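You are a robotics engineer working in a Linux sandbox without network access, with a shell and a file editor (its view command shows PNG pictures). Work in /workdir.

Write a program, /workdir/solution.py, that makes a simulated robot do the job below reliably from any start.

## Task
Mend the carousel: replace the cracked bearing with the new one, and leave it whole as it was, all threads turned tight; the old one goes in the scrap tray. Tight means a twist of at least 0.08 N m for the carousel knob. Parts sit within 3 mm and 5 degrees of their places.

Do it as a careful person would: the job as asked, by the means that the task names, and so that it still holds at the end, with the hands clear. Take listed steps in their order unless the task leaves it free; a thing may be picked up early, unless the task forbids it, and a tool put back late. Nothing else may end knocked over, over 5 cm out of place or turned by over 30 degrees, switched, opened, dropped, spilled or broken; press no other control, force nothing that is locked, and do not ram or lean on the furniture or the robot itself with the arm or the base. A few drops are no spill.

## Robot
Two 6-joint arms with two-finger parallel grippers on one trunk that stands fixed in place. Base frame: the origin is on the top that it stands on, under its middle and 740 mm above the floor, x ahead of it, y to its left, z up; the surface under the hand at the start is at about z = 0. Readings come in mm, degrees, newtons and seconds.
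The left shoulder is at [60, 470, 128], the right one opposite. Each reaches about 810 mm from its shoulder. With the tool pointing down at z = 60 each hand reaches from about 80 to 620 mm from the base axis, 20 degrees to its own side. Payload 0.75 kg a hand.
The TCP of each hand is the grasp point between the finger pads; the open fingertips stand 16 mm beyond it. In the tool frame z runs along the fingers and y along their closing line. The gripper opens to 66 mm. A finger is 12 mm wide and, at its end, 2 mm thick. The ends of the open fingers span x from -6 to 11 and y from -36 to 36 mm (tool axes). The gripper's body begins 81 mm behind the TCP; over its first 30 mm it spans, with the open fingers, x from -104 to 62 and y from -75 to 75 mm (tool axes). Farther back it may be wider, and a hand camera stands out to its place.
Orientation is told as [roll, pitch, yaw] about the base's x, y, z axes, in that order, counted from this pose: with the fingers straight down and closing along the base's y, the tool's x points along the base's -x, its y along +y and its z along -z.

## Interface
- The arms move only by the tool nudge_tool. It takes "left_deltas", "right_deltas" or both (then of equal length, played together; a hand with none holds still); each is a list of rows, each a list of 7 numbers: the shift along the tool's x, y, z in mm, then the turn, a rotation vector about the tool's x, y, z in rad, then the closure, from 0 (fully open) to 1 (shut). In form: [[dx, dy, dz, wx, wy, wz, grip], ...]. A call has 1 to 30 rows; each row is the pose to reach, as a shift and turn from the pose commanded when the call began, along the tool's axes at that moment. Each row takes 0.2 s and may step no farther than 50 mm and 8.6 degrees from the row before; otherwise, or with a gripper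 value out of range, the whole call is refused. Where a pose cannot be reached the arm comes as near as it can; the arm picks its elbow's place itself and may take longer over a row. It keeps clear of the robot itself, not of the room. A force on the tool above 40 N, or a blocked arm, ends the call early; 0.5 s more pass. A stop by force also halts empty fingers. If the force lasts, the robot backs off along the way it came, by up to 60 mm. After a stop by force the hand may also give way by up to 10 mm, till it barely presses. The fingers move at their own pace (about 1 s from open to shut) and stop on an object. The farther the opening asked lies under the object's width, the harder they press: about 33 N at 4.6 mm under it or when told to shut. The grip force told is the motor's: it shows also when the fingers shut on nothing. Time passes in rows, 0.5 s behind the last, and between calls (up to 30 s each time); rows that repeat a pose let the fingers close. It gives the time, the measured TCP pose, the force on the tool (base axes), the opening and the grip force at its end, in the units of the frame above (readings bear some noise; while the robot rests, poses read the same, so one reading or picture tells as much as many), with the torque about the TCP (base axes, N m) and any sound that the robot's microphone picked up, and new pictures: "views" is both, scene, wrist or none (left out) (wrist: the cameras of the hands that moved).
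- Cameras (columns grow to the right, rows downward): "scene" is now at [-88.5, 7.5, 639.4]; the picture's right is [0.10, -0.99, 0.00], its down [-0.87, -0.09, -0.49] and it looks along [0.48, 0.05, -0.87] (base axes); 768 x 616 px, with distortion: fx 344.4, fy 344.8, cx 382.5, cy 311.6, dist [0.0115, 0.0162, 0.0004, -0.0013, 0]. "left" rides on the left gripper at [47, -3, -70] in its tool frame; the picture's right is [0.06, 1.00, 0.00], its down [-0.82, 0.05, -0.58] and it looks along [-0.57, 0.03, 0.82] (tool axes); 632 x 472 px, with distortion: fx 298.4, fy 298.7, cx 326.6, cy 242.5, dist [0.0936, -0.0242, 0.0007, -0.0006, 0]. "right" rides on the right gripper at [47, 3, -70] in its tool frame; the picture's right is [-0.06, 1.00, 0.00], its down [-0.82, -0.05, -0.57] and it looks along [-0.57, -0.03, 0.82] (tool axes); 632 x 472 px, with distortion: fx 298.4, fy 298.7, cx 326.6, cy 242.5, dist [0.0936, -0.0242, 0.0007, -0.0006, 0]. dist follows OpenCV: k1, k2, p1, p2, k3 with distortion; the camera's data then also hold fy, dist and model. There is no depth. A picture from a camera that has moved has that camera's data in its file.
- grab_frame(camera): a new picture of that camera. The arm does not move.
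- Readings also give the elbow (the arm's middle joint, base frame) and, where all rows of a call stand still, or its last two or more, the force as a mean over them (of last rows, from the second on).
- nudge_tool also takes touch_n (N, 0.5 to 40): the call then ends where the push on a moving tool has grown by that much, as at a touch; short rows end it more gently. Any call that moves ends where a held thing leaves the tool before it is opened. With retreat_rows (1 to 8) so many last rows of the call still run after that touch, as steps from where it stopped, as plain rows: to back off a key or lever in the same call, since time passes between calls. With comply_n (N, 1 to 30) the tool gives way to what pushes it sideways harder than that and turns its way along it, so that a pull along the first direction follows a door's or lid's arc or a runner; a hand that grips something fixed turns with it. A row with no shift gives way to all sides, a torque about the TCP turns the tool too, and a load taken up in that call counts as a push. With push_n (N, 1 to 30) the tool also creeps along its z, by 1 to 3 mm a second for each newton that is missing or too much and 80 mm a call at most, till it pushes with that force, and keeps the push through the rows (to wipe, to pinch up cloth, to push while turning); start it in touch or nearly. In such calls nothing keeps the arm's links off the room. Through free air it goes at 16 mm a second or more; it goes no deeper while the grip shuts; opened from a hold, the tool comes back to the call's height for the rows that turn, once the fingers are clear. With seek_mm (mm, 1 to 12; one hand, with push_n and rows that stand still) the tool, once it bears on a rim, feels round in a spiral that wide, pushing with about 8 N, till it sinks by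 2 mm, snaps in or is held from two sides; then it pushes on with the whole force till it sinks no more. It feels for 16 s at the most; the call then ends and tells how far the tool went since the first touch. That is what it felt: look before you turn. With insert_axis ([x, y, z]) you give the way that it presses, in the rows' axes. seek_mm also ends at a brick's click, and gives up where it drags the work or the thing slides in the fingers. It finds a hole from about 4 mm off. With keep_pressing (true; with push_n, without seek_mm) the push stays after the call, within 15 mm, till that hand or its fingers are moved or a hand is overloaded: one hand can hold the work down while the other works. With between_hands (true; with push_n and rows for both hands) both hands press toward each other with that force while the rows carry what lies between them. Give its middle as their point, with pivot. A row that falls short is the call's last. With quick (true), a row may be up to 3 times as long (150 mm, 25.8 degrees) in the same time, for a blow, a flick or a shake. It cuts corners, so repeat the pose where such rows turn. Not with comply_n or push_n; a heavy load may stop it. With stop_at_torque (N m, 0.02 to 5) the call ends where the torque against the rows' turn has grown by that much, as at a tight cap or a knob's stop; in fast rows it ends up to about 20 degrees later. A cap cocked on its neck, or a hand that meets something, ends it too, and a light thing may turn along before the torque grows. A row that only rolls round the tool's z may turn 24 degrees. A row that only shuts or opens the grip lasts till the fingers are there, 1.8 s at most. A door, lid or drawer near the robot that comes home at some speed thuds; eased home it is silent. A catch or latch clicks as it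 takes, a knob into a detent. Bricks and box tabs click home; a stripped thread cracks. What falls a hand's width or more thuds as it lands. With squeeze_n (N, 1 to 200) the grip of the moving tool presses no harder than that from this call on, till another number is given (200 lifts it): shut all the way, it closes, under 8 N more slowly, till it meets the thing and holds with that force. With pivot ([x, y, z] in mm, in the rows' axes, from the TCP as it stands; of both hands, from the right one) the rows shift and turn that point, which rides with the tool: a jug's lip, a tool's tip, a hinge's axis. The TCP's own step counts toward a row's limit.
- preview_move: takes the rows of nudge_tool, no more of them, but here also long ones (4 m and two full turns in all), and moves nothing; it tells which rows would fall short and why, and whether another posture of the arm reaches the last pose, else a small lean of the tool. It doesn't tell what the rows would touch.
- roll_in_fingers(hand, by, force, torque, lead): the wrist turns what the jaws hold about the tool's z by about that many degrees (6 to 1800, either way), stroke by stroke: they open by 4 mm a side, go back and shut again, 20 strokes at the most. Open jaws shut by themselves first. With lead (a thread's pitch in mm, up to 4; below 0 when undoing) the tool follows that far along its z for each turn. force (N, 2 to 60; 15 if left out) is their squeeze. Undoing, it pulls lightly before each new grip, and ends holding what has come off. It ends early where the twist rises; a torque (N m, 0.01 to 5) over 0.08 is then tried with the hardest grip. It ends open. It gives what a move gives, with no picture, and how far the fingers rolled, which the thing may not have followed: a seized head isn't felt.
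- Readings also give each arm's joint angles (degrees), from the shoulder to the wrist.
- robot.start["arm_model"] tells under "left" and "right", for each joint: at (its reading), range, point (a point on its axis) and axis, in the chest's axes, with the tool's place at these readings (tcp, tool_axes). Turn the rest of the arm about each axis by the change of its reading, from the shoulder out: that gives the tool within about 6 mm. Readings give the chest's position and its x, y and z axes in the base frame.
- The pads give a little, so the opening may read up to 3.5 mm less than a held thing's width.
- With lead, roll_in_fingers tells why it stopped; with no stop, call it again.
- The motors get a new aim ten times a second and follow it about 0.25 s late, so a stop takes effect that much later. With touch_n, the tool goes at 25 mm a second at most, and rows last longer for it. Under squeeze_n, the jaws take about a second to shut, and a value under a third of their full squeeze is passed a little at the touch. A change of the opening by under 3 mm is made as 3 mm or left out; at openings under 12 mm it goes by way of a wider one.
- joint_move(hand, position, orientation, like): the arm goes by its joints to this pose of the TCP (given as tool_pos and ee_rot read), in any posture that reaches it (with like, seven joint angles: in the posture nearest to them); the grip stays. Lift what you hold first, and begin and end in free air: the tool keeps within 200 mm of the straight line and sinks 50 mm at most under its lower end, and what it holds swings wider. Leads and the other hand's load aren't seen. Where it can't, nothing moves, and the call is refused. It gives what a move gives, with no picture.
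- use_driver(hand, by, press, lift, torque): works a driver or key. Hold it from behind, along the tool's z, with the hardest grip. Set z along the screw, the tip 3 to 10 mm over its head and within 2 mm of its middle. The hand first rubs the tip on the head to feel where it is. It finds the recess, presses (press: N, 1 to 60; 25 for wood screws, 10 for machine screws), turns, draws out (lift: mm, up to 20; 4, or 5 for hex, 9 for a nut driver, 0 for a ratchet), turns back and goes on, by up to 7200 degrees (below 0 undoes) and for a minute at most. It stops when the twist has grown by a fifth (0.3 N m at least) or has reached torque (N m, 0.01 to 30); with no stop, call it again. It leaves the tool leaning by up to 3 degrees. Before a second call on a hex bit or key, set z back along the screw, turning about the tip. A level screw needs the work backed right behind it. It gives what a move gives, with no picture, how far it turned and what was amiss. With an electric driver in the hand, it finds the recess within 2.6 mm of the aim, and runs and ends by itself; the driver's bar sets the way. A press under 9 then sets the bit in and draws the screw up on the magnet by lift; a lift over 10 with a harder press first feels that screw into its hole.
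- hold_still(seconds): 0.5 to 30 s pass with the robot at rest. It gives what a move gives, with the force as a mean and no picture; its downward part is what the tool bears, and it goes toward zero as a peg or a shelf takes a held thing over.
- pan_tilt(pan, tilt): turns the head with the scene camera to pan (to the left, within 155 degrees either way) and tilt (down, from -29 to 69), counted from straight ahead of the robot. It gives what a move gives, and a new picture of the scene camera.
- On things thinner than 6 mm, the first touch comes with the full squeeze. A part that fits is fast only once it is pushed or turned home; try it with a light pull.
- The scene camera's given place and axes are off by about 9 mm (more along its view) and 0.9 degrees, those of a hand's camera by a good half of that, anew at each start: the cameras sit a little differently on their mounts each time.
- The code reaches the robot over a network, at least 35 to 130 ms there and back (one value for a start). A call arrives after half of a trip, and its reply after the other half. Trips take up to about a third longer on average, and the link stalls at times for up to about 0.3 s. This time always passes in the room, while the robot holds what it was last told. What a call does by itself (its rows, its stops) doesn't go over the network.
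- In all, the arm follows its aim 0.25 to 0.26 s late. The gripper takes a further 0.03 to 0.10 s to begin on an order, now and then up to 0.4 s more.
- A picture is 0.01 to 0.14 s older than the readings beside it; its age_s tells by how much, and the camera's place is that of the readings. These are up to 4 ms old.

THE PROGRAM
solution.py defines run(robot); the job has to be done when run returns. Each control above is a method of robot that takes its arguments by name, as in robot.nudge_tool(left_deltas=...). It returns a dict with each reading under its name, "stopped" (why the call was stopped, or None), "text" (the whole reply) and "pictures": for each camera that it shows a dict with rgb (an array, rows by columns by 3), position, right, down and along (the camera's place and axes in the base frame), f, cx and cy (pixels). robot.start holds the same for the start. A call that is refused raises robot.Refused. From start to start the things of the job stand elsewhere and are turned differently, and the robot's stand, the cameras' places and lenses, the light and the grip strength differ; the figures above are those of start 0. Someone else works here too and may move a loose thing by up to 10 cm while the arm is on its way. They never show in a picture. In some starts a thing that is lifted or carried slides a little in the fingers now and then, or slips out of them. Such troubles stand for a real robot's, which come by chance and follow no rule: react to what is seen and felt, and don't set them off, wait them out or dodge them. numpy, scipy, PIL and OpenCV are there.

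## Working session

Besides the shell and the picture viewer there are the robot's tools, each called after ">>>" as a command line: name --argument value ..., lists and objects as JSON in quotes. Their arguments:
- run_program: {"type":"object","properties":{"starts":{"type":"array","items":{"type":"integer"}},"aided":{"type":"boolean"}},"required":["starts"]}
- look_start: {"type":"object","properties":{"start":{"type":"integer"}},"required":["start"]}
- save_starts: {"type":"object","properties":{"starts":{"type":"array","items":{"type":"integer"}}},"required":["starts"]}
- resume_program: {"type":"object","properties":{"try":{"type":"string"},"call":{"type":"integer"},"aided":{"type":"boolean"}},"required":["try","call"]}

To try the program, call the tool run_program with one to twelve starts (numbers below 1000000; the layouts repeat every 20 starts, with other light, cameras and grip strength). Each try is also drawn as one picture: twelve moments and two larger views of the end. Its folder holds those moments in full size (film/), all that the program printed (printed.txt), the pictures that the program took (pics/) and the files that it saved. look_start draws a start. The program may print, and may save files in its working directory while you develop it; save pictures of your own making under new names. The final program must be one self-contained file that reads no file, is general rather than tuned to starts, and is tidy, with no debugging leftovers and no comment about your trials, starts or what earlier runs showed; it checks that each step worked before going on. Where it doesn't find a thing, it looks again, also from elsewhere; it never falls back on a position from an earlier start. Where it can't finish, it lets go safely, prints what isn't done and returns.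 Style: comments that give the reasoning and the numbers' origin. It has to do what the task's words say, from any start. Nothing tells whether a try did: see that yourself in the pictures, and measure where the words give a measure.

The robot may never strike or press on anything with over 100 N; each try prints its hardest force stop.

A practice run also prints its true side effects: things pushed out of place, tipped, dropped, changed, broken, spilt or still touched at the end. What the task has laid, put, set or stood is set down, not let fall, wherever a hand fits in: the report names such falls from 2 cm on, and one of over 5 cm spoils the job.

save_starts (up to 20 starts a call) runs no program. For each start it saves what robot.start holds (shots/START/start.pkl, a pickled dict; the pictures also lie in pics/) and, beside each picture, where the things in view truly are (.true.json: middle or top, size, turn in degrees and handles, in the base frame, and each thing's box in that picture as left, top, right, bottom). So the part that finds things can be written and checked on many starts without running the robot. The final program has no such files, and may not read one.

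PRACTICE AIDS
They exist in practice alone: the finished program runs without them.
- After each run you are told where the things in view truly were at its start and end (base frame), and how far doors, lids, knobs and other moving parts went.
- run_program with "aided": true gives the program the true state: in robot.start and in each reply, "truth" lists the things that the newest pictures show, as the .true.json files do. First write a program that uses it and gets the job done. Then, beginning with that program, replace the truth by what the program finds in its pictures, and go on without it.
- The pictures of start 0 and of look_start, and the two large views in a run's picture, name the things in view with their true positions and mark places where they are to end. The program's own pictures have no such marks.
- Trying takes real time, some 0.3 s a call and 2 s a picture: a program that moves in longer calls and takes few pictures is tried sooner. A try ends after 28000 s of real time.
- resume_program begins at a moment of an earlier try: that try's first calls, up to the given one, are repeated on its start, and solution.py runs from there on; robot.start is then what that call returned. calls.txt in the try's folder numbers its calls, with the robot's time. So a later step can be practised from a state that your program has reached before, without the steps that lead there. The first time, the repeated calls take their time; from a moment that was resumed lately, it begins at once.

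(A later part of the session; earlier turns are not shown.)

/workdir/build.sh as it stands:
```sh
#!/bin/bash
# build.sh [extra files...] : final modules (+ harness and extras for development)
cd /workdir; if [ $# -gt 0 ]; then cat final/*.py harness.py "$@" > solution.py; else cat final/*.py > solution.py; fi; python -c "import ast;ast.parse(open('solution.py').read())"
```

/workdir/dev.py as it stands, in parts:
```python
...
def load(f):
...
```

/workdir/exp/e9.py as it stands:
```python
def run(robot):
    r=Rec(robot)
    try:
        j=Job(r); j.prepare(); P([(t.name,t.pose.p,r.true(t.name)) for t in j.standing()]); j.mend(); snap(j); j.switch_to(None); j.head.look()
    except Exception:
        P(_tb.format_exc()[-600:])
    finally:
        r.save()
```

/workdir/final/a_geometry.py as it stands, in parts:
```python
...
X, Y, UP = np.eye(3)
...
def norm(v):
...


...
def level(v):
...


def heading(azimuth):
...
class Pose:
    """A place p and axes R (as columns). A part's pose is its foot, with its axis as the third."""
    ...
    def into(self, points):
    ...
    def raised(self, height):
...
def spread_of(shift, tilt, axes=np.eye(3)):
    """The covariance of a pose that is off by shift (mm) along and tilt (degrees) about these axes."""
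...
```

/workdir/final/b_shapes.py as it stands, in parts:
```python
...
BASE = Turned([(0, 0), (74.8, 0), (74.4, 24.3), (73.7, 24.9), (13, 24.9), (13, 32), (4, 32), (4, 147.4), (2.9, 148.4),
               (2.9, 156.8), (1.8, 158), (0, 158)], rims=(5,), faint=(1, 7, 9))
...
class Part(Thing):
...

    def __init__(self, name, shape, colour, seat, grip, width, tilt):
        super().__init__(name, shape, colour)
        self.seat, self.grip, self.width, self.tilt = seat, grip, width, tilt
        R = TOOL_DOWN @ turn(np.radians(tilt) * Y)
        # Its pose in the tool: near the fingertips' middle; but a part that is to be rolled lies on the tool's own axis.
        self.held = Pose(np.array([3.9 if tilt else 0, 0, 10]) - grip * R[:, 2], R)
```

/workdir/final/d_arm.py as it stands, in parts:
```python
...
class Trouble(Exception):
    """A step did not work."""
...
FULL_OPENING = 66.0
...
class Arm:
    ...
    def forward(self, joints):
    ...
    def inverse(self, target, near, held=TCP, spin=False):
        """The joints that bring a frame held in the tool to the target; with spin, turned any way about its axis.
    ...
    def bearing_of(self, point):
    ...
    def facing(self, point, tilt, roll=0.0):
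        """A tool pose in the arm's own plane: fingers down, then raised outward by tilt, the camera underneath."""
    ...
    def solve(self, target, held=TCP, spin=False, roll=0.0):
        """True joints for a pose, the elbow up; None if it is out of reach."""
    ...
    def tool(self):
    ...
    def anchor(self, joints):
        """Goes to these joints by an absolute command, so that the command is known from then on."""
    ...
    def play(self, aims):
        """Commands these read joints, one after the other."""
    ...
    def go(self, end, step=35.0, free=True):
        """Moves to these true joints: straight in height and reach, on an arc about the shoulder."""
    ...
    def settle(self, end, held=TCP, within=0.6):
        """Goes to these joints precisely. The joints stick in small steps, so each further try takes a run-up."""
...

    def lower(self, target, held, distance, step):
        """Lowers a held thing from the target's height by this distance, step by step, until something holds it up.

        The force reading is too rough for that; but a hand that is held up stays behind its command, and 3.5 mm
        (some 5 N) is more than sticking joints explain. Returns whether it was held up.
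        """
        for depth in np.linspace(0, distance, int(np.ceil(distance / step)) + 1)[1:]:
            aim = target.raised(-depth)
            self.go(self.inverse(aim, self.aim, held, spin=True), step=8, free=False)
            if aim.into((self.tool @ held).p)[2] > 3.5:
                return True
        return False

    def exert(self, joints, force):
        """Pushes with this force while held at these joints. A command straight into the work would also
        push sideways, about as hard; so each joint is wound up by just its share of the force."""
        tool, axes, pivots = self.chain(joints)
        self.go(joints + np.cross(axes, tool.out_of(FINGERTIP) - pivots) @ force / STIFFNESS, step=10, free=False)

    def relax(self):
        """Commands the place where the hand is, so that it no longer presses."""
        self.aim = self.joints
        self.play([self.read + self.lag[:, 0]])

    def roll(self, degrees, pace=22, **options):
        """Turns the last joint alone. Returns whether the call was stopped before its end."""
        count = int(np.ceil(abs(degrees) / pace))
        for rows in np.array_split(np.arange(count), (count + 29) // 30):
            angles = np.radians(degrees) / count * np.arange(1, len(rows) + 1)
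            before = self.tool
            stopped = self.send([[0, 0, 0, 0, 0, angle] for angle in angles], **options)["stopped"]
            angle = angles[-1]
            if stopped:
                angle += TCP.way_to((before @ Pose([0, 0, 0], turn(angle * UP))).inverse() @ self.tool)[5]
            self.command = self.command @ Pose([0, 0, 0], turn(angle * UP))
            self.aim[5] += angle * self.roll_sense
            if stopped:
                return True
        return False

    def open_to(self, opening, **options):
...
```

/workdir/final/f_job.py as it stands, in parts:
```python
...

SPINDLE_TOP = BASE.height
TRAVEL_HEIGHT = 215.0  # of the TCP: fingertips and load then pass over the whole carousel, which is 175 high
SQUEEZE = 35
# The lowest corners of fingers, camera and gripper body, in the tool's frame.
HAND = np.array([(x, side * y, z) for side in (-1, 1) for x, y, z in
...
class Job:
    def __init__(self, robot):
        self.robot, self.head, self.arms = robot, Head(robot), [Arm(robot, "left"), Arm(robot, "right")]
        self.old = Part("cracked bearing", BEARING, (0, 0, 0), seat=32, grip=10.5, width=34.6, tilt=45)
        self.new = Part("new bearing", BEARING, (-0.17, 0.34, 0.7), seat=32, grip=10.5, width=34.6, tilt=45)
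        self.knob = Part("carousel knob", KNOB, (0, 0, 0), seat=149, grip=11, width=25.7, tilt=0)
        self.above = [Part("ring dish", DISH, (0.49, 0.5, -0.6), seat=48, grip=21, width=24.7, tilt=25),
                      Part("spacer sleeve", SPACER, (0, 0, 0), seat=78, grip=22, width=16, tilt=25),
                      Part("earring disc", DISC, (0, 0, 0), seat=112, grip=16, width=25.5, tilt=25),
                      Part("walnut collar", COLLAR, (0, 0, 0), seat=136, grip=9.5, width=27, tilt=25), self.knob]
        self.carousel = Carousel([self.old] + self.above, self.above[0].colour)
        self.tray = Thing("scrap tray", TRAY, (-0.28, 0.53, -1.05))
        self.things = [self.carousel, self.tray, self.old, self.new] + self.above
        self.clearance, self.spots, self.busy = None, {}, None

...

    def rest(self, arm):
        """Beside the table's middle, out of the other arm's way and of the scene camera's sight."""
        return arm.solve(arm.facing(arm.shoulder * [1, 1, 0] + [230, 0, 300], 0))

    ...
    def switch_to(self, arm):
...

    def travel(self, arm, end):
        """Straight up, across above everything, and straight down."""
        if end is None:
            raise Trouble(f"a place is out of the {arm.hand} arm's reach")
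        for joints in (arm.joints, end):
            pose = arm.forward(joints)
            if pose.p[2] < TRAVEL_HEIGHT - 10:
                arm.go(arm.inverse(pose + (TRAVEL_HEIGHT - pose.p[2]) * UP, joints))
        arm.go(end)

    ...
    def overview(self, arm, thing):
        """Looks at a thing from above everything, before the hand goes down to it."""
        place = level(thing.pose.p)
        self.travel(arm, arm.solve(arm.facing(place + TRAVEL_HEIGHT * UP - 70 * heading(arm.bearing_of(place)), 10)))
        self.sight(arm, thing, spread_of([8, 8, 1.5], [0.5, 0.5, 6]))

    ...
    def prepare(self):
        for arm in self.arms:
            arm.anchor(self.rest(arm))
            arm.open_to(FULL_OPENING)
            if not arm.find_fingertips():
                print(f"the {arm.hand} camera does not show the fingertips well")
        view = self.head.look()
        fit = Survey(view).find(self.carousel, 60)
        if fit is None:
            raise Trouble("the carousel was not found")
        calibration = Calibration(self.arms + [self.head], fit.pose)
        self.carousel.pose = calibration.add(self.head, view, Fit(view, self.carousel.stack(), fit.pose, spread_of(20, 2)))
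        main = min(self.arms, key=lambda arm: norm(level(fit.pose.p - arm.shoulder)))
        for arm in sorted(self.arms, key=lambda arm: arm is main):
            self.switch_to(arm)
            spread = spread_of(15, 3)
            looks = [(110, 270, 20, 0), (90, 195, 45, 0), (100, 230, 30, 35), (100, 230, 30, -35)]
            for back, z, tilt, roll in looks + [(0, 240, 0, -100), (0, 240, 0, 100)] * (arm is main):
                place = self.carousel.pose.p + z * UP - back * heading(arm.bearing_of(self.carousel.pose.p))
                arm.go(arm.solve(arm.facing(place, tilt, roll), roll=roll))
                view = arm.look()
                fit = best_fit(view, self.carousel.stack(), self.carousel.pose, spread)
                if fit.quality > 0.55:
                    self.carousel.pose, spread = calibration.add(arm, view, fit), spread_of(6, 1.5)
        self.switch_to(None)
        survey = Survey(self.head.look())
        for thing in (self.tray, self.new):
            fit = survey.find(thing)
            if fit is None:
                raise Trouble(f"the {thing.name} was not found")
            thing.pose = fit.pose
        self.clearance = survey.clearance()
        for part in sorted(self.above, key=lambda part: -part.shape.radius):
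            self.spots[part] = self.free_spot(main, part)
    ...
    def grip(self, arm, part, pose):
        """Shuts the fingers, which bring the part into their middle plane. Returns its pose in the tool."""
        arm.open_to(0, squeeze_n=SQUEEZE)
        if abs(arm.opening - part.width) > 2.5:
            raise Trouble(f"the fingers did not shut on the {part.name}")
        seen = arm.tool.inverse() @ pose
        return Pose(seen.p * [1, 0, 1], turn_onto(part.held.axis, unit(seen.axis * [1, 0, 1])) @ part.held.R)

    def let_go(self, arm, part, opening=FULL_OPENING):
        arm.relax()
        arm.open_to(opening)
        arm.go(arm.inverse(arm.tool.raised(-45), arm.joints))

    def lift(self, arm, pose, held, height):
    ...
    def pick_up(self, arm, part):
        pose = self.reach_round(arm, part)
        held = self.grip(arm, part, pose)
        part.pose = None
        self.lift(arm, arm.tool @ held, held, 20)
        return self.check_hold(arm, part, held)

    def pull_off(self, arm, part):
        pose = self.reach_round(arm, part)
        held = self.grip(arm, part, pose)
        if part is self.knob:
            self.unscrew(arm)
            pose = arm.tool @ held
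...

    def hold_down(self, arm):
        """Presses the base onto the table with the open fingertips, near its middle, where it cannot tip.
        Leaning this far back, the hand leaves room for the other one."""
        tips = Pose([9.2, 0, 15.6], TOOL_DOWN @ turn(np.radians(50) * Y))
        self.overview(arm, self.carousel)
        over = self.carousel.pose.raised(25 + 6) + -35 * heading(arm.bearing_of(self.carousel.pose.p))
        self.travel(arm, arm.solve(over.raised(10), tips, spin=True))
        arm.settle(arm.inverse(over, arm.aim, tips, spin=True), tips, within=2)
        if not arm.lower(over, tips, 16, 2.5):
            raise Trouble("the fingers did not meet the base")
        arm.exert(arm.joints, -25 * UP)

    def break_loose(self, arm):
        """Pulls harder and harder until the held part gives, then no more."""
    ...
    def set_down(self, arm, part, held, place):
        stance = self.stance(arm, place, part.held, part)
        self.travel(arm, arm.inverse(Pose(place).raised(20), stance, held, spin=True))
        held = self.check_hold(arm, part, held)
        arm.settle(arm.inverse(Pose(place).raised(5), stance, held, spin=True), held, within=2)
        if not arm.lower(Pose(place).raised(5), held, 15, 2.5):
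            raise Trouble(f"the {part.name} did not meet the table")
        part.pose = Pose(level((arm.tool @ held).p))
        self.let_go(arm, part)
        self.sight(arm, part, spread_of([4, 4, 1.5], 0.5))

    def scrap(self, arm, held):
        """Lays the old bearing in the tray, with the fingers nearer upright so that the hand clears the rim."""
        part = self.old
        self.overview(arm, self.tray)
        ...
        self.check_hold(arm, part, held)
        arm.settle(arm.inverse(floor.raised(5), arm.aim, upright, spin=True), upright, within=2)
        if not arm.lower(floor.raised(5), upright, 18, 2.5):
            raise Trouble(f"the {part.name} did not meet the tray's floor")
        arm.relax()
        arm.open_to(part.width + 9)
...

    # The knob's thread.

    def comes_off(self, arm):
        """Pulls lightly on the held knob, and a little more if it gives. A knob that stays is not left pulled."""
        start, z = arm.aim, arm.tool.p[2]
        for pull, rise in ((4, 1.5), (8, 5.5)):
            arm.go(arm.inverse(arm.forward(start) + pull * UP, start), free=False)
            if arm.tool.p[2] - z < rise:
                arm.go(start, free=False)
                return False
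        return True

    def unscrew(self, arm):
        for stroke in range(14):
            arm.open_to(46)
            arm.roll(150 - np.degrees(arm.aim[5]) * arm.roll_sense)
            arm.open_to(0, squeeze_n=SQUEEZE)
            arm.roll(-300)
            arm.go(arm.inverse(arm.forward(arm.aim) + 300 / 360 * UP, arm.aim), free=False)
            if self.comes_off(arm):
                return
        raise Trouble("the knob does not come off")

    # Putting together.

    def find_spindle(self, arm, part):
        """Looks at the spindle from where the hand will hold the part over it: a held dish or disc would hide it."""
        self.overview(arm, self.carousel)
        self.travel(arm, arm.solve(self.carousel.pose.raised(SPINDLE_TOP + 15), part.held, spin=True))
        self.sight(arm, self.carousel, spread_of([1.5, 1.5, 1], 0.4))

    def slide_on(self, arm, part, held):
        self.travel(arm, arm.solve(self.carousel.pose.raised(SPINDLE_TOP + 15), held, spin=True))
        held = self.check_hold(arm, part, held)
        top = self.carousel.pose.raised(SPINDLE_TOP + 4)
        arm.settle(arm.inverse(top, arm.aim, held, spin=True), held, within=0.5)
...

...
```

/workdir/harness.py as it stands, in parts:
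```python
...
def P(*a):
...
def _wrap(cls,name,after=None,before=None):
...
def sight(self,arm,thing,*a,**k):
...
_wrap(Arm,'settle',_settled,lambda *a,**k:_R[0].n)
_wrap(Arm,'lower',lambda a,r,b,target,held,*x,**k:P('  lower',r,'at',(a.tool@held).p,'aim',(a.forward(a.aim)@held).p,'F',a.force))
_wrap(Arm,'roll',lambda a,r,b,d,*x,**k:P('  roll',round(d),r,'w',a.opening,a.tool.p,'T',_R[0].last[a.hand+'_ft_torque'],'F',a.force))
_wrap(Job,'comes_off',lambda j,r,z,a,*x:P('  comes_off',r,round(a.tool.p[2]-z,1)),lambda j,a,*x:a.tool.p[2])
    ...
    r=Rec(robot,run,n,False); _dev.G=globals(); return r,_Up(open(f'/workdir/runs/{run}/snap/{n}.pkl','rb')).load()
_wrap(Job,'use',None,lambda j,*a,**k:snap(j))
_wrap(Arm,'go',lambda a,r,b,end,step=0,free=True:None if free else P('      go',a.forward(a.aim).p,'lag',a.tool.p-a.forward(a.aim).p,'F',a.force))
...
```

```bash
cd /workdir && cat > t/track.py <<'E'
from dev import *
# track.py name runs...: changes of a thing's true pose
nm=sys.argv[1]
for run in sys.argv[2:]:
    L=pickle.load(open(f'runs/{run}/log.pkl','rb')); last=None; print(run)
    for i,(n,k,o) in enumerate(L):
        for t in o.get('truth',[]) or []:
            if nm in t['name'] and 'centre' in t:
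                v=(*t['centre'],t['yaw'],t['tilt'])
                if last is None or max(abs(np.array(v)-last))>1.5: print(' ',i,np.array(v).astype(int).tolist(),end=''); last=v
    print()
E
./py t/track.py base 015_start{10,20,23,25}; awk '$1>31 && $1<75' runs/015_start20/dev.txt | grep -v "     go" | cut -c1-170; ./py t/track.py knob 015_start20 | cut -c1-900
```

```text
015_start10
  0 [250, 50, 79, -90, 0]  48 [251, 52, 79, -88, 0]  78 [249, 54, 79, -88, 0]  90 [254, 56, 80, -91, 1]  91 [253, 58, 80, -88, 1]  93 [254, 56, 79, -90, 0]
015_start20
  0 [300, 150, 79, -90, 0]  47 [298, 151, 79, -90, 0]  56 [296, 152, 79, -90, 0]  61 [296, 155, 79, -91, 0]  66 [295, 153, 79, -91, 0]  68 [294, 155, 80, -91, 1]  69 [296, 154, 79, -91, 0]  73 [292, 152, 79, -89, 0]  75 [294, 157, 79, -93, 0]  76 [296, 157, 79, -94, 0]  80 [307, 156, 81, -104, 2]  81 [305, 156, 82, -106, 2]  82 [300, 158, 82, -107, 1]  83 [301, 157, 80, -107, 1]  87 [302, 155, 80, -107, 1]  89 [296, 156, 81, -107, 1]  90 [299, 152, 79, -107, 0]
015_start23
  0 [300, 100, 79, -90, 0]  47 [298, 101, 79, -92, 0]  66 [298, 101, 79, -94, 0]  68 [297, 103, 79, -95, 0]  73 [294, 99, 79, -90, 0]  75 [293, 102, 79, -93, 0]  80 [290, 102, 79, -93, 0]  82 [293, 107, 80, -94, 0]  83 [294, 105, 79, -95, 0]  87 [289, 101, 79, -91, 0]  90 [292, 101, 79, -89, 0]
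015_start25
  0 [250, 100, 79, -90, 0]  49 [248, 104, 80, -91, 1]  54 [253, 104, 79, -95, 0]  56 [251, 106, 79, -92, 0]  61 [255, 105, 79, -95, 0]  63 [253, 106, 79, -94, 0]  64 [252, 105, 79, -92, 0]  75 [254, 105, 79, -94, 0]  77 [251, 107, 79, -92, 0]  82 [254, 106, 80, -96, 0]  84 [252, 107, 80, -94, 1]  89 [255, 105, 79, -97, 0]  91 [250, 107, 79, -96, 0]  93 [248, 106, 79, -95, 0]
32   spot ring dish [110. 110.   0.]
32   spot earring disc [300. 340.   0.]
32   spot walnut collar [420. 410.   0.]
32   spot carousel knob [ 10. 210.   0.]
32   spot spacer sleeve [330. 470.   0.]
32 [('carousel', array([296.42, 151.47,   0.  ]), [([300.0, 150.0, 162.0], -90.0, 0, 32), ([300.0, 150.0, 79.0], -90.0, 0, 32)]), ('scrap tray', array([355.62, -10.75,  -
32 == pull_off carousel knob t=83
35   sight l carousel q=0.82 [296.38 151.34   0.43] d [-0.05 -0.13  0.43] lean [0.12 0.03] sd [0.12 0.14 0.15] [([300.0, 150.0, 79.0], -90.0, 0, 35)]
37   sight l carousel q=0.89 [296.35 151.64   0.4 ] d [-0.03  0.31 -0.03] lean [ 0.33 -0.11] sd [0.11 0.11 0.13] [([300.0, 150.0, 79.0], -90.0, 0, 37)]
39   sight l carousel q=0.81 [296.32 151.43   0.65] d [-0.03 -0.21  0.24] lean [ 0.21 -0.03] sd [0.11 0.11 0.1 ] [([300.0, 150.0, 79.0], -90.0, 0, 39)]
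40   settle 1 [-0.46  0.3   0.36] [-0.09  0.01  0.  ] q [52.  8. 90.  2. 81.  3.]
43   roll 150 False w 45.6 [296.1  150.53 167.59] T [0.07, 0.05, 0.05] F [ 0.7 -1.3  0.6]
45   roll -300 False w 24.3 [296.4  151.34 165.4 ] T [-0.06, 0.07, -0.02] F [2.4 0.4 1.7]
48   comes_off False 0.1
50   roll 300 False w 46.0 [295.51 150.35 164.72] T [0.03, 0.03, 0.04] F [ 0.6 -0.3  1.2]
52   roll -300 False w 23.6 [294.41 150.66 164.7 ] T [-0.07, -0.01, -0.02] F [-1.2  0.9  0. ]
55   comes_off False -0.1
57   roll 300 False w 45.6 [294.83 150.65 165.14] T [-0.03, -0.06, 0.01] F [-0.9 -0.1 -0.7]
59   roll -300 False w 23.6 [293.71 149.26 165.28] T [-0.1, 0.2, -0.08] F [ 0.5 -0.1  0.4]
62   comes_off False -0.2
64   roll 300 False w 45.6 [294.03 150.57 165.32] T [0.06, 0.0, 0.03] F [-0.1 -0.6  0.5]
66   roll -300 False w 23.2 [292.41 148.06 165.78] T [-0.03, 0.03, -0.04] F [-1.3 -1.7 -2.4]
69   comes_off False 0.1
71   roll 300 False w 46.0 [294.93 150.45 166.03] T [-0.02, 0.03, 0.04] F [-0.2 -0.5  0.1]
73   roll -300 False w 23.2 [288.84 146.9  166.16] T [-0.16, -0.21, -0.04] F [-2.8 -0.5 -5.3]
015_start20
  0 [300, 150, 162, -90, 0]  45 [300, 150, 163, -151, 0]  48 [298, 151, 163, -150, 0]  52 [298, 151, 164, 146, 0]  56 [296, 152, 164, 147, 0]  58 [296, 152, 164, 145, 0]  59 [297, 153, 165, 84, 0]  63 [295, 155, 165, 86, 0]  65 [295, 155, 165, 78, 0]  66 [295, 153, 165, 15, 0]  68 [295, 156, 166, 15, 1]  69 [296, 154, 166, 16, 0]  72 [295, 154, 165, 10, 0]  73 [292, 152, 166, -53, 0]  75 [294, 156, 166, -52, 0]  76 [296, 157, 166, -51, 0]  79 [296, 157, 166, -62, 0]  80 [304, 157, 169, -124, 2]  82 [298, 159, 170, -123, 1]  83 [299, 157, 168, -123, 1]  84 [302, 156, 167, -118, 0]  86 [302, 156, 167, -123, 0]  87 [302, 154, 168, 176, 1]  89 [298, 154, 169, 176, 1]  90 [299, 152, 168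, 176, 0]  94 [299, 152, 169, 113, 2]  95 [299, 152, 173, 114, 2]  96 [299, 151, 178, 114, 2]  97 [298, 151, 181, 114, 2]  98 [298, 151, 198, 114, 3]  100 [298, 151, 215, 114, 4]  101 [65, 172, 213, -38, 4]  10
```

```bash
cd /workdir && python - <<'E'
s=open('final/d_arm.py').read()
i=s.index("    def lower(self"); k=s.index("    def exert(self")
s=s[:i]+'''    def lower(self, ground, held, heights):
        """Lowers a held thing through these heights over a pose until something holds it up. Returns the height
        at which it was held up, or None.

        The force reading is too rough for that; but a hand that is held up stays behind its command, and
        3 mm (some 4 N) is more than sticking joints explain.
        """
        for height in heights:
            self.go(self.inverse(ground.raised(height), self.aim, held, spin=True), step=8, free=False)
            reached = ground.into((self.tool @ held).p)[2]
            if reached > height + 3:
                return reached
        return None

'''+s[k:]
i=s.index("    def relax(self"); k=s.index("    def roll(self")
s=s[:i]+'''    def relax(self):
        """Commands the place where the hand is, so that it neither presses nor creeps."""
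        start, end = self.inverse(self.command, self.read), self.read + self.lag[:, 0]
        count = int(norm(self.command.p - self.forward(end).p) / 15) + 1
        self.aim, self.way = self.joints, np.zeros(6)
        self.play(list(np.linspace(start, end, count + 1)[1:]))

'''+s[k:]
s=s.replace('''    def roll(self, degrees, pace=22, **options):
        """Turns the last joint alone. Returns whether the call was stopped before its end."""
        count = int(np.ceil(abs(degrees) / pace))
''','''    def roll_to(self, roll, pace=22, **options):
        """Turns the last joint alone, by pace degrees a row. Returns whether the call was stopped before its end."""
        degrees = roll - np.degrees(self.aim[5]) * self.roll_sense
        count = int(abs(degrees) / pace) + 1
''')
open('final/d_arm.py','w').write(s)

s=open('final/f_job.py').read()
i=s.index("    def rest(self"); k=s.index("    def travel(self")
s=s[:i]+'''    def resting(self, arm):
        """Beside the table's middle, out of the other arm's way and of the scene camera's sight."""
        return arm.solve(arm.facing(arm.shoulder * [1, 1, 0] + [230, 0, 300], 0))

    def rest(self, *arms):
        for arm in arms:
            if norm(arm.tool.p - arm.forward(self.resting(arm)).p) > 30:
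                self.travel(arm, self.resting(arm))

    def arms_for(self, thing):
        """Both arms, the one that is nearer to this thing first."""
        return sorted(self.arms, key=lambda arm: norm(level(thing.pose.p - arm.shoulder)))

'''+s[k:]
s=s.replace("self.clearance, self.spots, self.busy = None, {}, None","self.clearance, self.spots = None, {}")
s=s.replace("arm.anchor(self.rest(arm))","arm.anchor(self.resting(arm))")
s=s.replace('''        main = min(self.arms, key=lambda arm: norm(level(fit.pose.p - arm.shoulder)))
        for arm in sorted(self.arms, key=lambda arm: arm is main):
            self.switch_to(arm)
''','''        main, other = self.arms_for(self.carousel)
        for arm in (other, main):
''')
s=s.replace('''spread_of(6, 1.5)
        self.switch_to(None)
''','''spread_of(6, 1.5)
            self.rest(arm)
''')
s=s.replace('''        place = level(thing.pose.p)
        self.travel(arm, arm.solve(arm.facing(place + TRAVEL_HEIGHT * UP - 70 * heading(arm.bearing_of(place)), 10)))
''','''        place, out = level(thing.pose.p) + TRAVEL_HEIGHT * UP, heading(arm.bearing_of(thing.pose.p))
        options = (arm.solve(arm.facing(place - back * out, tilt)) for back, tilt in ((70, 10), (100, 20), (130, 28), (30, 0)))
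        self.travel(arm, next((joints for joints in options if joints is not None), None))
''')
s=s.replace("arm.open_to(0, squeeze_n=SQUEEZE)\n        if abs","arm.open_to(0, squeeze_n=part.squeeze)\n        if abs")
s=s.replace("SQUEEZE = 35\n","")
s=s.replace("def let_go(self, arm, part, opening=FULL_OPENING):\n        arm.relax()\n        arm.open_to(opening)","def let_go(self, arm):\n        arm.relax()\n        arm.open_to(FULL_OPENING)")
s=s.replace("self.let_go(arm, part)","self.let_go(arm)")
s=s.replace('''        held = self.grip(arm, part, pose)
        if part is self.knob:
            self.unscrew(arm)
            pose = arm.tool @ held
            self.lift(arm, pose, held, 20)
        else:
            if part is self.old:
                self.break_loose(arm)
            self.lift(arm, pose, held, SPINDLE_TOP + 15 - part.seat)
''','''        held = self.unscrew(arm) if part is self.knob else self.grip(arm, part, pose)
        if part is self.old:
            self.break_loose(arm)
        self.lift(arm, self.carousel.pose, held, SPINDLE_TOP + 15)
''')
s=s.replace('''        over = self.carousel.pose.raised(25 + 6) + -35 * heading(arm.bearing_of(self.carousel.pose.p))
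        self.travel(arm, arm.solve(over.raised(10), tips, spin=True))
        arm.settle(arm.inverse(over, arm.aim, tips, spin=True), tips, within=2)
        if not arm.lower(over, tips, 16, 2.5):
            raise Trouble("the fingers did not meet the base")
''','''        top = self.carousel.pose.raised(25) + -35 * heading(arm.bearing_of(self.carousel.pose.p))
        self.travel(arm, arm.solve(top.raised(15), tips, spin=True))
        self.touch_down(arm, top, tips, "the fingers did not meet the base")
''')
s=s.replace('''    def hold_down(self''','''    def touch_down(self, arm, ground, held, complaint):
        arm.settle(arm.inverse(ground.raised(5), arm.aim, held, spin=True), held, within=2)
        if arm.lower(ground, held, np.arange(2, -12, -2)) is None:
            raise Trouble(complaint)

    def hold_down(self''')
s=s.replace('''        arm.settle(arm.inverse(Pose(place).raised(5), stance, held, spin=True), held, within=2)
        if not arm.lower(Pose(place).raised(5), held, 15, 2.5):
            raise Trouble(f"the {part.name} did not meet the table")
''','''        self.touch_down(arm, Pose(place), held, f"the {part.name} did not meet the table")
''')
s=s.replace('''        arm.settle(arm.inverse(floor.raised(5), arm.aim, upright, spin=True), upright, within=2)
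        if not arm.lower(floor.raised(5), upright, 18, 2.5):
            raise Trouble(f"the {part.name} did not meet the tray's floor")
''','''        self.touch_down(arm, floor, upright, f"the {part.name} did not meet the tray's floor")
''')
i=s.index("    # The knob's thread."); k=s.index("    # Putting together.")
s=s[:i]+'''    # The knob's thread.

    def comes_off(self, arm):
        """Pulls lightly on the held knob, with less than the carousel weighs. A knob that stays is not left pulled."""
        joints, z = arm.joints, arm.tool.p[2]
        for force, rise in ((3, 1.5), (6, 4)):
            arm.exert(joints, force * UP)
            if arm.tool.p[2] - z < rise:
                arm.relax()
                return False
        arm.relax()
        return True

    def regrip(self, arm, roll):
        """Takes the knob anew at this roll, centred by the camera: off centre, a stroke would walk the base about."""
        arm.open_to(50)
        arm.roll_to(roll)
        self.sight(arm, self.carousel, spread_of([3, 3, 1.5], 0.5))
        pose = self.carousel.pose.raised(self.knob.seat)
        arm.settle(arm.inverse(pose, arm.aim, self.knob.held, spin=True), self.knob.held, within=0.7)
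        held = self.grip(arm, self.knob, pose)
        arm.relax()
        return held

    def unscrew(self, arm):
        """Returns the knob's pose in the tool once it is off its thread."""
        for _ in range(14):
            held = self.regrip(arm, STROKE)
            arm.roll_to(-STROKE)
            self.knob.seat = min(self.knob.seat + PITCH * STROKE / 180, SPINDLE_TOP - 2)
            if self.comes_off(arm):
                return held
        raise Trouble("the knob does not come off")

'''+s[k:]
i=s.index("        top = self.carousel.pose.raised(SPINDLE_TOP + 4)")
s=s[:i]+'''        heights = np.r_[np.arange(SPINDLE_TOP, 140, -2.5), np.arange(138, part.seat + 4, -6), part.seat + np.arange(2, -9, -2)]
        arm.settle(arm.inverse(self.carousel.pose.raised(SPINDLE_TOP + 4), arm.aim, held, spin=True), held, within=0.5)
        foot = arm.lower(self.carousel.pose, held, heights)
        if foot is None or foot > part.seat + 3:
            raise Trouble(f"stuck at {foot}")
        if part is self.new:
            arm.exert(arm.joints, -26 * UP)
        self.let_go(arm)
        self.carousel.parts.append(part)
        self.sight(arm, self.carousel, spread_of([3, 3, 1.5], 0.5))

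    def mend(self):
        while self.old in self.carousel.parts[:-1]:
            part = self.carousel.parts[-1]
            arm, other = self.arms_for(self.carousel)
            self.rest(other)
            self.set_down(arm, part, self.pull_off(arm, part), self.spots[part])
        if self.old in self.carousel.parts:
            arm, other = self.arms_for(self.tray)
            self.rest(arm)
            self.hold_down(other)
            held = self.pull_off(arm, self.old)
            self.let_go(other)
            self.rest(other)
            self.scrap(arm, held)
        for part in ([self.new] + self.above)[len(self.carousel.parts):-1]:
            arm, other = self.arms_for(part)
            self.rest(other)
            self.find_spindle(arm, part)
            self.slide_on(arm, part, self.pick_up(arm, part))
'''
s=s.replace("SPINDLE_TOP = BASE.height\n","SPINDLE_TOP = BASE.height\nPITCH = 1.0  # of the knob's M6 thread\nSTROKE = 150  # the wrist rolls 170 degrees or more to either side\n")
s=s.replace("width=34.6, tilt=45","width=34.3, tilt=45, squeeze=35")
open('final/f_job.py','w').write(s)
s=open('final/b_shapes.py').read()
s=s.replace("seat, grip, width, tilt):","seat, grip, width, tilt, squeeze=22):").replace("self.seat, self.grip, self.width, self.tilt = seat, grip, width, tilt","self.seat, self.width, self.squeeze = seat, width, squeeze")
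open('final/b_shapes.py','w').write(s)
s=open('harness.py').read()
s=s.replace("_wrap(Job,'use',","_wrap(Job,'arms_for',").replace("_wrap(Arm,'roll',","_wrap(Arm,'roll_to',")
s=s.replace("lambda a,r,b,target,held,*x,**k:P('  lower',r,'at',(a.tool@held).p,","lambda a,r,b,target,held,*x,**k:P('  lower',r,'rel',target.into((a.tool@held).p),'at',(a.tool@held).p,")
open('harness.py','w').write(s)
E
sed -i 's/j.switch_to(None)/j.rest(*j.arms)/' exp/e9.py; ./build.sh exp/e9.py
```

```text
(no output)
```

>>> run_program --starts '[10,20,23,25]' --aided true

```text
start 10: the program ran to its end; ended at 538 s after 315 calls; force stops 0; side effects: none; picture: runs/016_start10/film.png
truly, at the start (base frame, mm): new bearing middle [167.0, -172.0, 8.0], turned 136.0 degrees; ring dish middle [250.0, 50.0, 63.0], turned -90.0 degrees; earring disc middle [250.0, 50.0, 124.0], turned -90.0 degrees; walnut collar middle [250.0, 50.0, 142.0], turned -90.0 degrees; carousel knob middle [250.0, 50.0, 162.0], turned -90.0 degrees; scrap top [262.0, -114.0, 4.0], turned -99.0 degrees; marble carousel base middle [250.0, 50.0, 79.0], turned -90.0 degrees; leaflet middle [471.0, 104.0, 133.0], turned -96.0 degrees; scrap tray middle [262.0, -114.0, 15.0], turned -99.0 degrees
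truly, at the end (base frame, mm): new bearing middle [184.0, -253.0, 8.0], turned 130.0 degrees; ring dish middle [189.0, 226.0, 15.0], turned -85.0 degrees; spacer sleeve middle [311.0, 209.0, 17.0], turned -70.0 degrees; earring disc middle [29.0, 160.0, 12.0], turned -118.0 degrees; walnut collar middle [301.0, 319.0, 6.0], turned -56.0 degrees; carousel knob middle [300.0, 403.0, 13.0], turned 41.0 degrees; cracked bearing middle [263.0, -110.0, 12.0], turned -103.0 degrees; scrap top [263.0, -112.0, 4.0], turned -99.0 degrees; scrap tray middle [263.0, -112.0, 15.0], turned -99.0 degrees; marble carousel base middle [251.0, 52.0, 79.0], turned -88.0 degrees; thread spool middle [590.0, 590.0, 22.0], turned -90.0 degrees; leaflet middle [471.0, 104.0, 133.0], turned -96.0 degrees; thread spool middle [590.0, 650.0, 22.0], turned -90.0 degrees

start 20: the program ran to its end; ended at 569 s after 356 calls; force stops 0; side effects: ec bearing is still touched; picture: runs/016_start20/film.png
truly, at the start (base frame, mm): new bearing middle [239.0, -128.0, 8.0], turned -87.0 degrees; ring dish middle [300.0, 150.0, 63.0], turned -90.0 degrees; earring disc middle [300.0, 150.0, 124.0], turned -90.0 degrees; walnut collar middle [300.0, 150.0, 142.0], turned -90.0 degrees; carousel knob middle [300.0, 150.0, 162.0], turned -90.0 degrees; scrap top [354.0, -14.0, 4.0], turned 162.0 degrees; marble carousel base middle [300.0, 150.0, 79.0], turned -90.0 degrees; scrap tray middle [354.0, -14.0, 15.0], turned 162.0 degrees; leaflet middle [590.0, 154.0, 133.0], turned -95.0 degrees
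truly, at the end (base frame, mm): new bearing middle [303.0, 150.0, 143.0], turned -81.0 degrees; ring dish middle [114.0, 184.0, 15.0], turned -118.0 degrees; spacer sleeve middle [154.0, 27.0, 17.0], turned -114.0 degrees; earring disc middle [306.0, 338.0, 12.0], turned -67.0 degrees; walnut collar middle [386.0, 449.0, 6.0], turned -41.0 degrees; carousel knob middle [323.0, 519.0, 13.0], turned -1.0 degrees; cracked bearing middle [361.0, -6.0, 12.0], turned -107.0 degrees; scrap top [355.0, -13.0, 4.0], turned 162.0 degrees; marble carousel base middle [303.0, 150.0, 79.0], turned -89.0 degrees; scrap tray middle [355.0, -13.0, 15.0], turned 162.0 degrees; leaflet middle [590.0, 154.0, 133.0], turned -95.0 degrees

start 23: the program ran to its end; ended at 573 s after 349 calls; force stops 0; side effects: ec bearing is still touched; ec bearing does not stay where it was left; picture: runs/016_start23/film.png
truly, at the start (base frame, mm): new bearing middle [273.0, -37.0, 8.0], turned 97.0 degrees; ring dish middle [300.0, 100.0, 63.0], turned -90.0 degrees; earring disc middle [300.0, 100.0, 124.0], turned -90.0 degrees; walnut collar middle [300.0, 100.0, 142.0], turned -90.0 degrees; carousel knob middle [300.0, 100.0, 162.0], turned -90.0 degrees; scrap top [446.0, -117.0, 4.0], turned -103.0 degrees; marble carousel base middle [300.0, 100.0, 79.0], turned -90.0 degrees; scrap tray middle [446.0, -117.0, 15.0], turned -103.0 degrees; leaflet middle [558.0, 201.0, 133.0], turned -83.0 degrees
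truly, at the end (base frame, mm): new bearing middle [300.0, 99.0, 156.0], turned 100.0 degrees; ring dish middle [125.0, 171.0, 15.0], turned -112.0 degrees; spacer sleeve middle [-6.0, 132.0, 17.0], turned -123.0 degrees; earring disc middle [300.0, 285.0, 12.0], turned -76.0 degrees; walnut collar middle [331.0, 417.0, 6.0], turned -45.0 degrees; carousel knob middle [146.0, 36.0, 13.0], turned -30.0 degrees; cracked bearing middle [456.0, -109.0, 12.0], turned -123.0 degrees; scrap top [447.0, -116.0, 4.0], turned -103.0 degrees; marble carousel base middle [300.0, 99.0, 79.0], turned -91.0 degrees; leaflet middle [558.0, 201.0, 133.0], turned -83.0 degrees; scrap tray middle [447.0, -116.0, 15.0], turned -103.0 degrees

start 25: the program ran to its end; ended at 279 s after 148 calls; force stops 0; side effects: ec knob is still touched; picture: runs/016_start25/film.png
truly, at the start (base frame, mm): new bearing middle [230.0, -18.0, 8.0], turned -137.0 degrees; ring dish middle [250.0, 100.0, 63.0], turned -90.0 degrees; earring disc middle [250.0, 100.0, 124.0], turned -90.0 degrees; walnut collar middle [250.0, 100.0, 142.0], turned -90.0 degrees; carousel knob middle [250.0, 100.0, 162.0], turned -90.0 degrees; scrap top [344.0, -162.0, 4.0], turned -106.0 degrees; scrap tray middle [344.0, -162.0, 15.0], turned -106.0 degrees; leaflet middle [502.0, 211.0, 133.0], turned -99.0 degrees; marble carousel base middle [250.0, 100.0, 79.0], turned -90.0 degrees
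truly, at the end (base frame, mm): new bearing middle [230.0, -18.0, 8.0], turned -137.0 degrees; ring dish middle [249.0, 101.0, 63.0], turned -90.0 degrees; earring disc middle [249.0, 101.0, 124.0], turned -90.0 degrees; walnut collar middle [249.0, 101.0, 142.0], turned -90.0 degrees; carousel knob middle [-11.0, 134.0, 142.0], turned -46.0 degrees; scrap top [344.0, -162.0, 4.0], turned -106.0 degrees; marble carousel base middle [249.0, 101.0, 79.0], turned -90.0 degrees; ball of yarn middle [590.0, -460.0, 39.0], turned -78.0 degrees; scrap tray middle [344.0, -162.0, 15.0], turned -106.0 degrees
```

```bash
cd /workdir; for d in runs/016*; do echo $d; grep -v "^[0-9]*       go" $d/dev.txt | grep -E "==|Trouble|Error|stop|snd|Refused" | tail -4| cut -c1-200; done; ./py t/track.py base 016_start{10,20,23,25}
```

```text
runs/016_start10
287 == scrap t=495
308 == pick_up new bearing t=525
    raise Trouble(f"the {thing.name} is not where it was")
<run_path>.Trouble: the new bearing is not where it was
runs/016_start20
320 == pick_up new bearing t=513
335 == slide_on new bearing t=537
    raise Trouble(f"stuck at {foot}")
<run_path>.Trouble: stuck at 135.1368173434085
runs/016_start23
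319 == pick_up new bearing t=530
332 == slide_on new bearing t=548
    raise Trouble(f"stuck at {foot}")
<run_path>.Trouble: stuck at 147.42602767137288
runs/016_start25
33 == pull_off carousel knob t=84
142 == set_down carousel knob t=264
Refused: row 1 steps farther than a row can; nothing moved
016_start10
  0 [250, 50, 79, -90, 0]  279 [251, 52, 79, -89, 0]
016_start20
  0 [300, 150, 79, -90, 0]  290 [302, 152, 79, -88, 0]  292 [303, 150, 79, -89, 0]
016_start23
  0 [300, 100, 79, -90, 0]
016_start25
  0 [250, 100, 79, -90, 0]
```

```bash
cd /workdir; for s in 20 23; do grep -A100 "== slide_on" runs/016_start$s/dev.txt | cut -c1-200 | grep -v "^ \|^<"; grep -B2 "== pick_up" runs/016_start$s/dev.txt | cut -c1-200; done;  tail -16 runs/016_start25/dev.txt | cut -c1-200; ./py t/show.py 016_start25 144 149 | cut -c1-300; ./py t/track.py "new bearing" 016_start10; grep -E "comes_off|settle" runs/016_start20/dev.txt | head -20
```

```text
335 == slide_on new bearing t=537
339   hold new bearing w 35.0 q [0.76 0.76] in [ 0.63 -0.16 -1.04] [array([-0.01,  0.25, -0.03]), array([ 0.  ,  0.26, -0.05])] [0.1, 0.1] at [298.76 152.47 170.46] [([301.0, 150.0, 179.0], -81.0, 0, 
346   settle 7 [ 1.03 -0.61  1.66] [ 0.05 -0.19 -0.  ] q [69. 35. 59. -0. 41.  4.]
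347       go [298.35 148.21 178.36] lag [-0.64  0.63  0.94] F [-0.3  1.   2.6]
348       go [298.35 148.21 175.86] lag [-0.53  0.84  1.94] F [1.1 0.1 1.2]
349       go [298.35 148.21 173.36] lag [-0.41  0.66 -0.06] F [-0.3  1.2  2.1]
350       go [298.35 148.21 170.86] lag [-0.29  0.18  0.24] F [0.5 1.3 1.5]
351       go [298.35 148.21 168.36] lag [-0.38  0.19  0.74] F [0.  1.2 1.9]
352       go [298.34 148.21 165.86] lag [0.24 0.6  2.03] F [0.6 1.5 2.8]
353       go [298.34 148.22 163.36] lag [0.55 0.61 2.43] F [0.  0.9 1.6]
354       go [298.34 148.22 160.86] lag [0.77 0.53 2.33] F [1.3 1.6 0.9]
355       go [298.34 148.22 158.36] lag [0.78 0.43 2.83] F [-0.5  1.4  1.5]
356       go [298.33 148.23 152.36] lag [1.01 0.76 3.12] F [0.2 2.3 1.3]
356   lower 135.1368173434085 rel [  1.     0.87 135.14] at [300.52 152.1  135.51] aim [299.52 151.23 132.37] F [0.2 2.3 1.3]
356 ion.py", line 1200, in run

317   sight r carousel q=0.91 [300.57 150.9    0.57] d [2.37 0.24 0.57] lean [-0.12  0.07] sd [0.17 0.35 0.35] [([303.0, 150.0, 79.0], -89.0, 0, 317)]
320   sight r carousel q=0.91 [299.4  151.33   0.37] d [-1.16  0.43 -0.2 ] lean [ 0.05 -0.05] sd [0.53 0.97 0.51] [([303.0, 150.0, 79.0], -89.0, 0, 320)]
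320 == pick_up new bearing t=513
332 == slide_on new bearing t=548
336   hold new bearing w 34.7 q [0.74 0.73] in [0.91 0.01 0.5 ] [array([-0.1 , -0.08,  0.26]), array([-0.12, -0.07,  0.32])] [-0.1, -0.2] at [294.19 101.53 172.82] [([300.0, 99.0, 182.0], 100.0, 0, 33
342   settle 6 [0.57 0.3  0.59] [ 0.03 -0.18 -0.  ] q [66. 23. 78.  2. 32.  2.]
343       go [292.04  96.14 179.22] lag [ 0.48  0.24 -0.39] F [-0.6  1.9  1.2]
344       go [292.04  96.14 176.72] lag [0.63 0.35 0.23] F [0.  0.2 1.6]
345       go [292.05  96.15 174.22] lag [ 0.89  0.25 -0.18] F [-0.8  0.   1.2]
346       go [292.05  96.15 171.72] lag [ 0.83 -0.04 -0.07] F [0.7 1.  1.6]
347       go [292.06  96.15 169.22] lag [1.06 0.27 0.43] F [ 0.2 -0.3  1.5]
348       go [292.06  96.16 166.72] lag [0.88 0.68 2.02] F [-1.8  0.2  2.4]
349       go [292.07  96.16 164.22] lag [0.75 0.98 4.4 ] F [-4.  -2.7  6.2]
349   lower 147.42602767137288 rel [  0.72   1.13 147.43] at [294.77 101.68 147.34] aim [294.06 100.55 142.91] F [-4.  -2.7  6.2]
349 on.py", line 1200, in run

316   sight r carousel q=0.85 [294.37 101.43   0.28] d [ 1.22 -0.14  0.69] lean [ 0.05 -0.17] sd [0.12 0.2  0.28] [([300.0, 99.0, 79.0], -91.0, 0, 316)]
319   sight r carousel q=0.90 [294.3  100.78  -0.09] d [-0.07 -0.65 -0.38] lean [-0.1  -0.09] sd [0.69 1.   0.62] [([300.0, 99.0, 79.0], -91.0, 0, 319)]
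319 == pick_up new bearing t=530
141   lift [0.13 1.22 0.97] F [-1.9  3.7 -2.7]
142   hold carousel knob w 25.8 q [0.9 0.9] in [ 0.8  -0.    0.36] [array([-0.1 , -0.01, -0.06]), array([-0.36,  0.  ,  0.02])] [-0.0, -1.0] at [238.69 100.81 175.35] [([249.0, 102.0, 187.0], 141.0, 0
142 == set_down carousel knob t=264
147   hold carousel knob w 25.8 q [0.9  0.84] in [ 0.71 -0.01  0.3 ] [array([-0.06, -0.03,  0.11]), array([-0.31, -0.02,  0.27])] [0.0, -0.6] at [-21.64 132.58 131.52] [([-11.0, 134.0, 143.0], -46.0, 
147 .take(self.robot.nudge_tool(**{self.hand + "_deltas": rows}, **options))
                     ~~~~~~~~~~~~~~~~~~~~~^^^^^^^^^^^^^^^^^^^^^^^^^^^^^^^^^^^^^^^^^^^^
  File "solution.py", line 1122, in g
    o=s.old[s.n+1][2] if s.n+1<len(s.old) else f(**k); s.log.append((n,k,o)); s.n+=1; s.note(o)
                                               ~^^^^^
           ~~~~~~~~~~~~^^
Refused: row 1 steps farther than a row can; nothing moved

144 nudge_tool l 30 [ 14.18 197.28  -6.48  -0.01   0.07   2.33   1.  ] {} t 272.2 [48.8, 91.1, 215.2] [-1.6, -3.5, -48.2] F [0.1, -4.5, 1.3] T [0.02, -0.02, 0.02] w 25.8 q [92.4, 1.3, 0.0, 91.0, -1.3, 84.1, 44.2] 
145 nudge_tool l 18 [ 65.9  -34.89  -3.25   0.02   0.     0.95   1.  ] {} t 276.4 [-20.3, 118.7, 215.5] [1.0, -4.0, -102.4] F [-1.1, -3.8, 1.8] T [0.01, -0.05, 0.02] w 25.8 q [103.5, -2.4, 0.0, 95.3, -1.1, 83.1, 1.1] 
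146 nudge_tool l 9 [ 11.82  -3.13 177.74  -0.     0.02   0.     1.  ] {} t 277.8 [-22.8, 120.0, 153.8] [1.3, -4.0, -102.6] F [0.9, -1.2, 0.6] T [0.02, -0.01, -0.07] w 25.8 q [104.1, -0.7, 0.0, 105.3, -1.5, 71.5, 1.9] 
147 nudge_tool l 1 [0. 0. 0. 0. 0. 0. 1.] {'views': 'wrist'} t 278.5 [-22.8, 120.0, 153.5] [1.3, -3.9, -102.6] F [0.0, -0.8, 0.5] T [0.03, 0.01, -0.02] w 25.8 q [104.1, -0.7, 0.0, 105.3, -1.5, 71.5, 1.9] 
       [('bearing', [230.0, -18.0, 8.0], 0), ('base', [249.0, 101.0, 79.0], 0)]
016_start10
  0 [167, -172, 8, 136, 0]  314 [184, -253, 8, 130, 0]
43   settle 4 [0.3  0.72 1.64] [-0.24 -0.24  0.  ] q [52.  8. 90.  2. 81.  3.]
50   settle 4 [-0.13  0.3   2.28] [-0.19 -0.16 -0.  ] q [  53.    8.   90.    2.   81. -147.]
55   comes_off False -0.0
61   settle 3 [-0.21 -0.22  0.83] [-0.13  0.12  0.  ] q [  53.    8.   90.    2.   81. -147.]
66   comes_off False -0.1
70   settle 1 [-0.31  0.1  -1.3 ] [-0.11  0.13  0.  ] q [  53.    8.   90.    2.   81. -147.]
75   comes_off False 0.0
79   settle 1 [-0.29  0.38 -0.25] [0.04 0.1  0.  ] q [  53.    8.   90.    2.   81. -147.]
84   comes_off False 0.0
88   settle 1 [-0.4  -0.09 -0.6 ] [-0.05  0.12  0.  ] q [  53.    8.   90.    2.   82. -147.]
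93   comes_off False 0.1
97   settle 1 [-0.39  0.18 -0.42] [ 0.13  0.01 -0.  ] q [  53.    8.   90.    2.   82. -147.]
102   comes_off False 0.0
108   settle 3 [-0.16 -0.4   0.37] [-0.16  0.1   0.  ] q [  53.    8.   90.    2.   82. -147.]
113   comes_off False 0.1
117   settle 1 [ 0.18  0.23 -0.7 ] [ 0.02 -0.01 -0.  ] q [  53.    8.   89.    2.   82. -147.]
122   comes_off False 0.3
129   settle 4 [0.21 0.62 0.9 ] [0.   0.07 0.  ] q [  53.    8.   89.    2.   82. -147.]
135   comes_off True 4.6
143   settle 1 [ 0.08  0.17 -0.37] [ 0.09  0.13 -0.  ] q [-12.  -3. 136.   2.  46.   3.]
```

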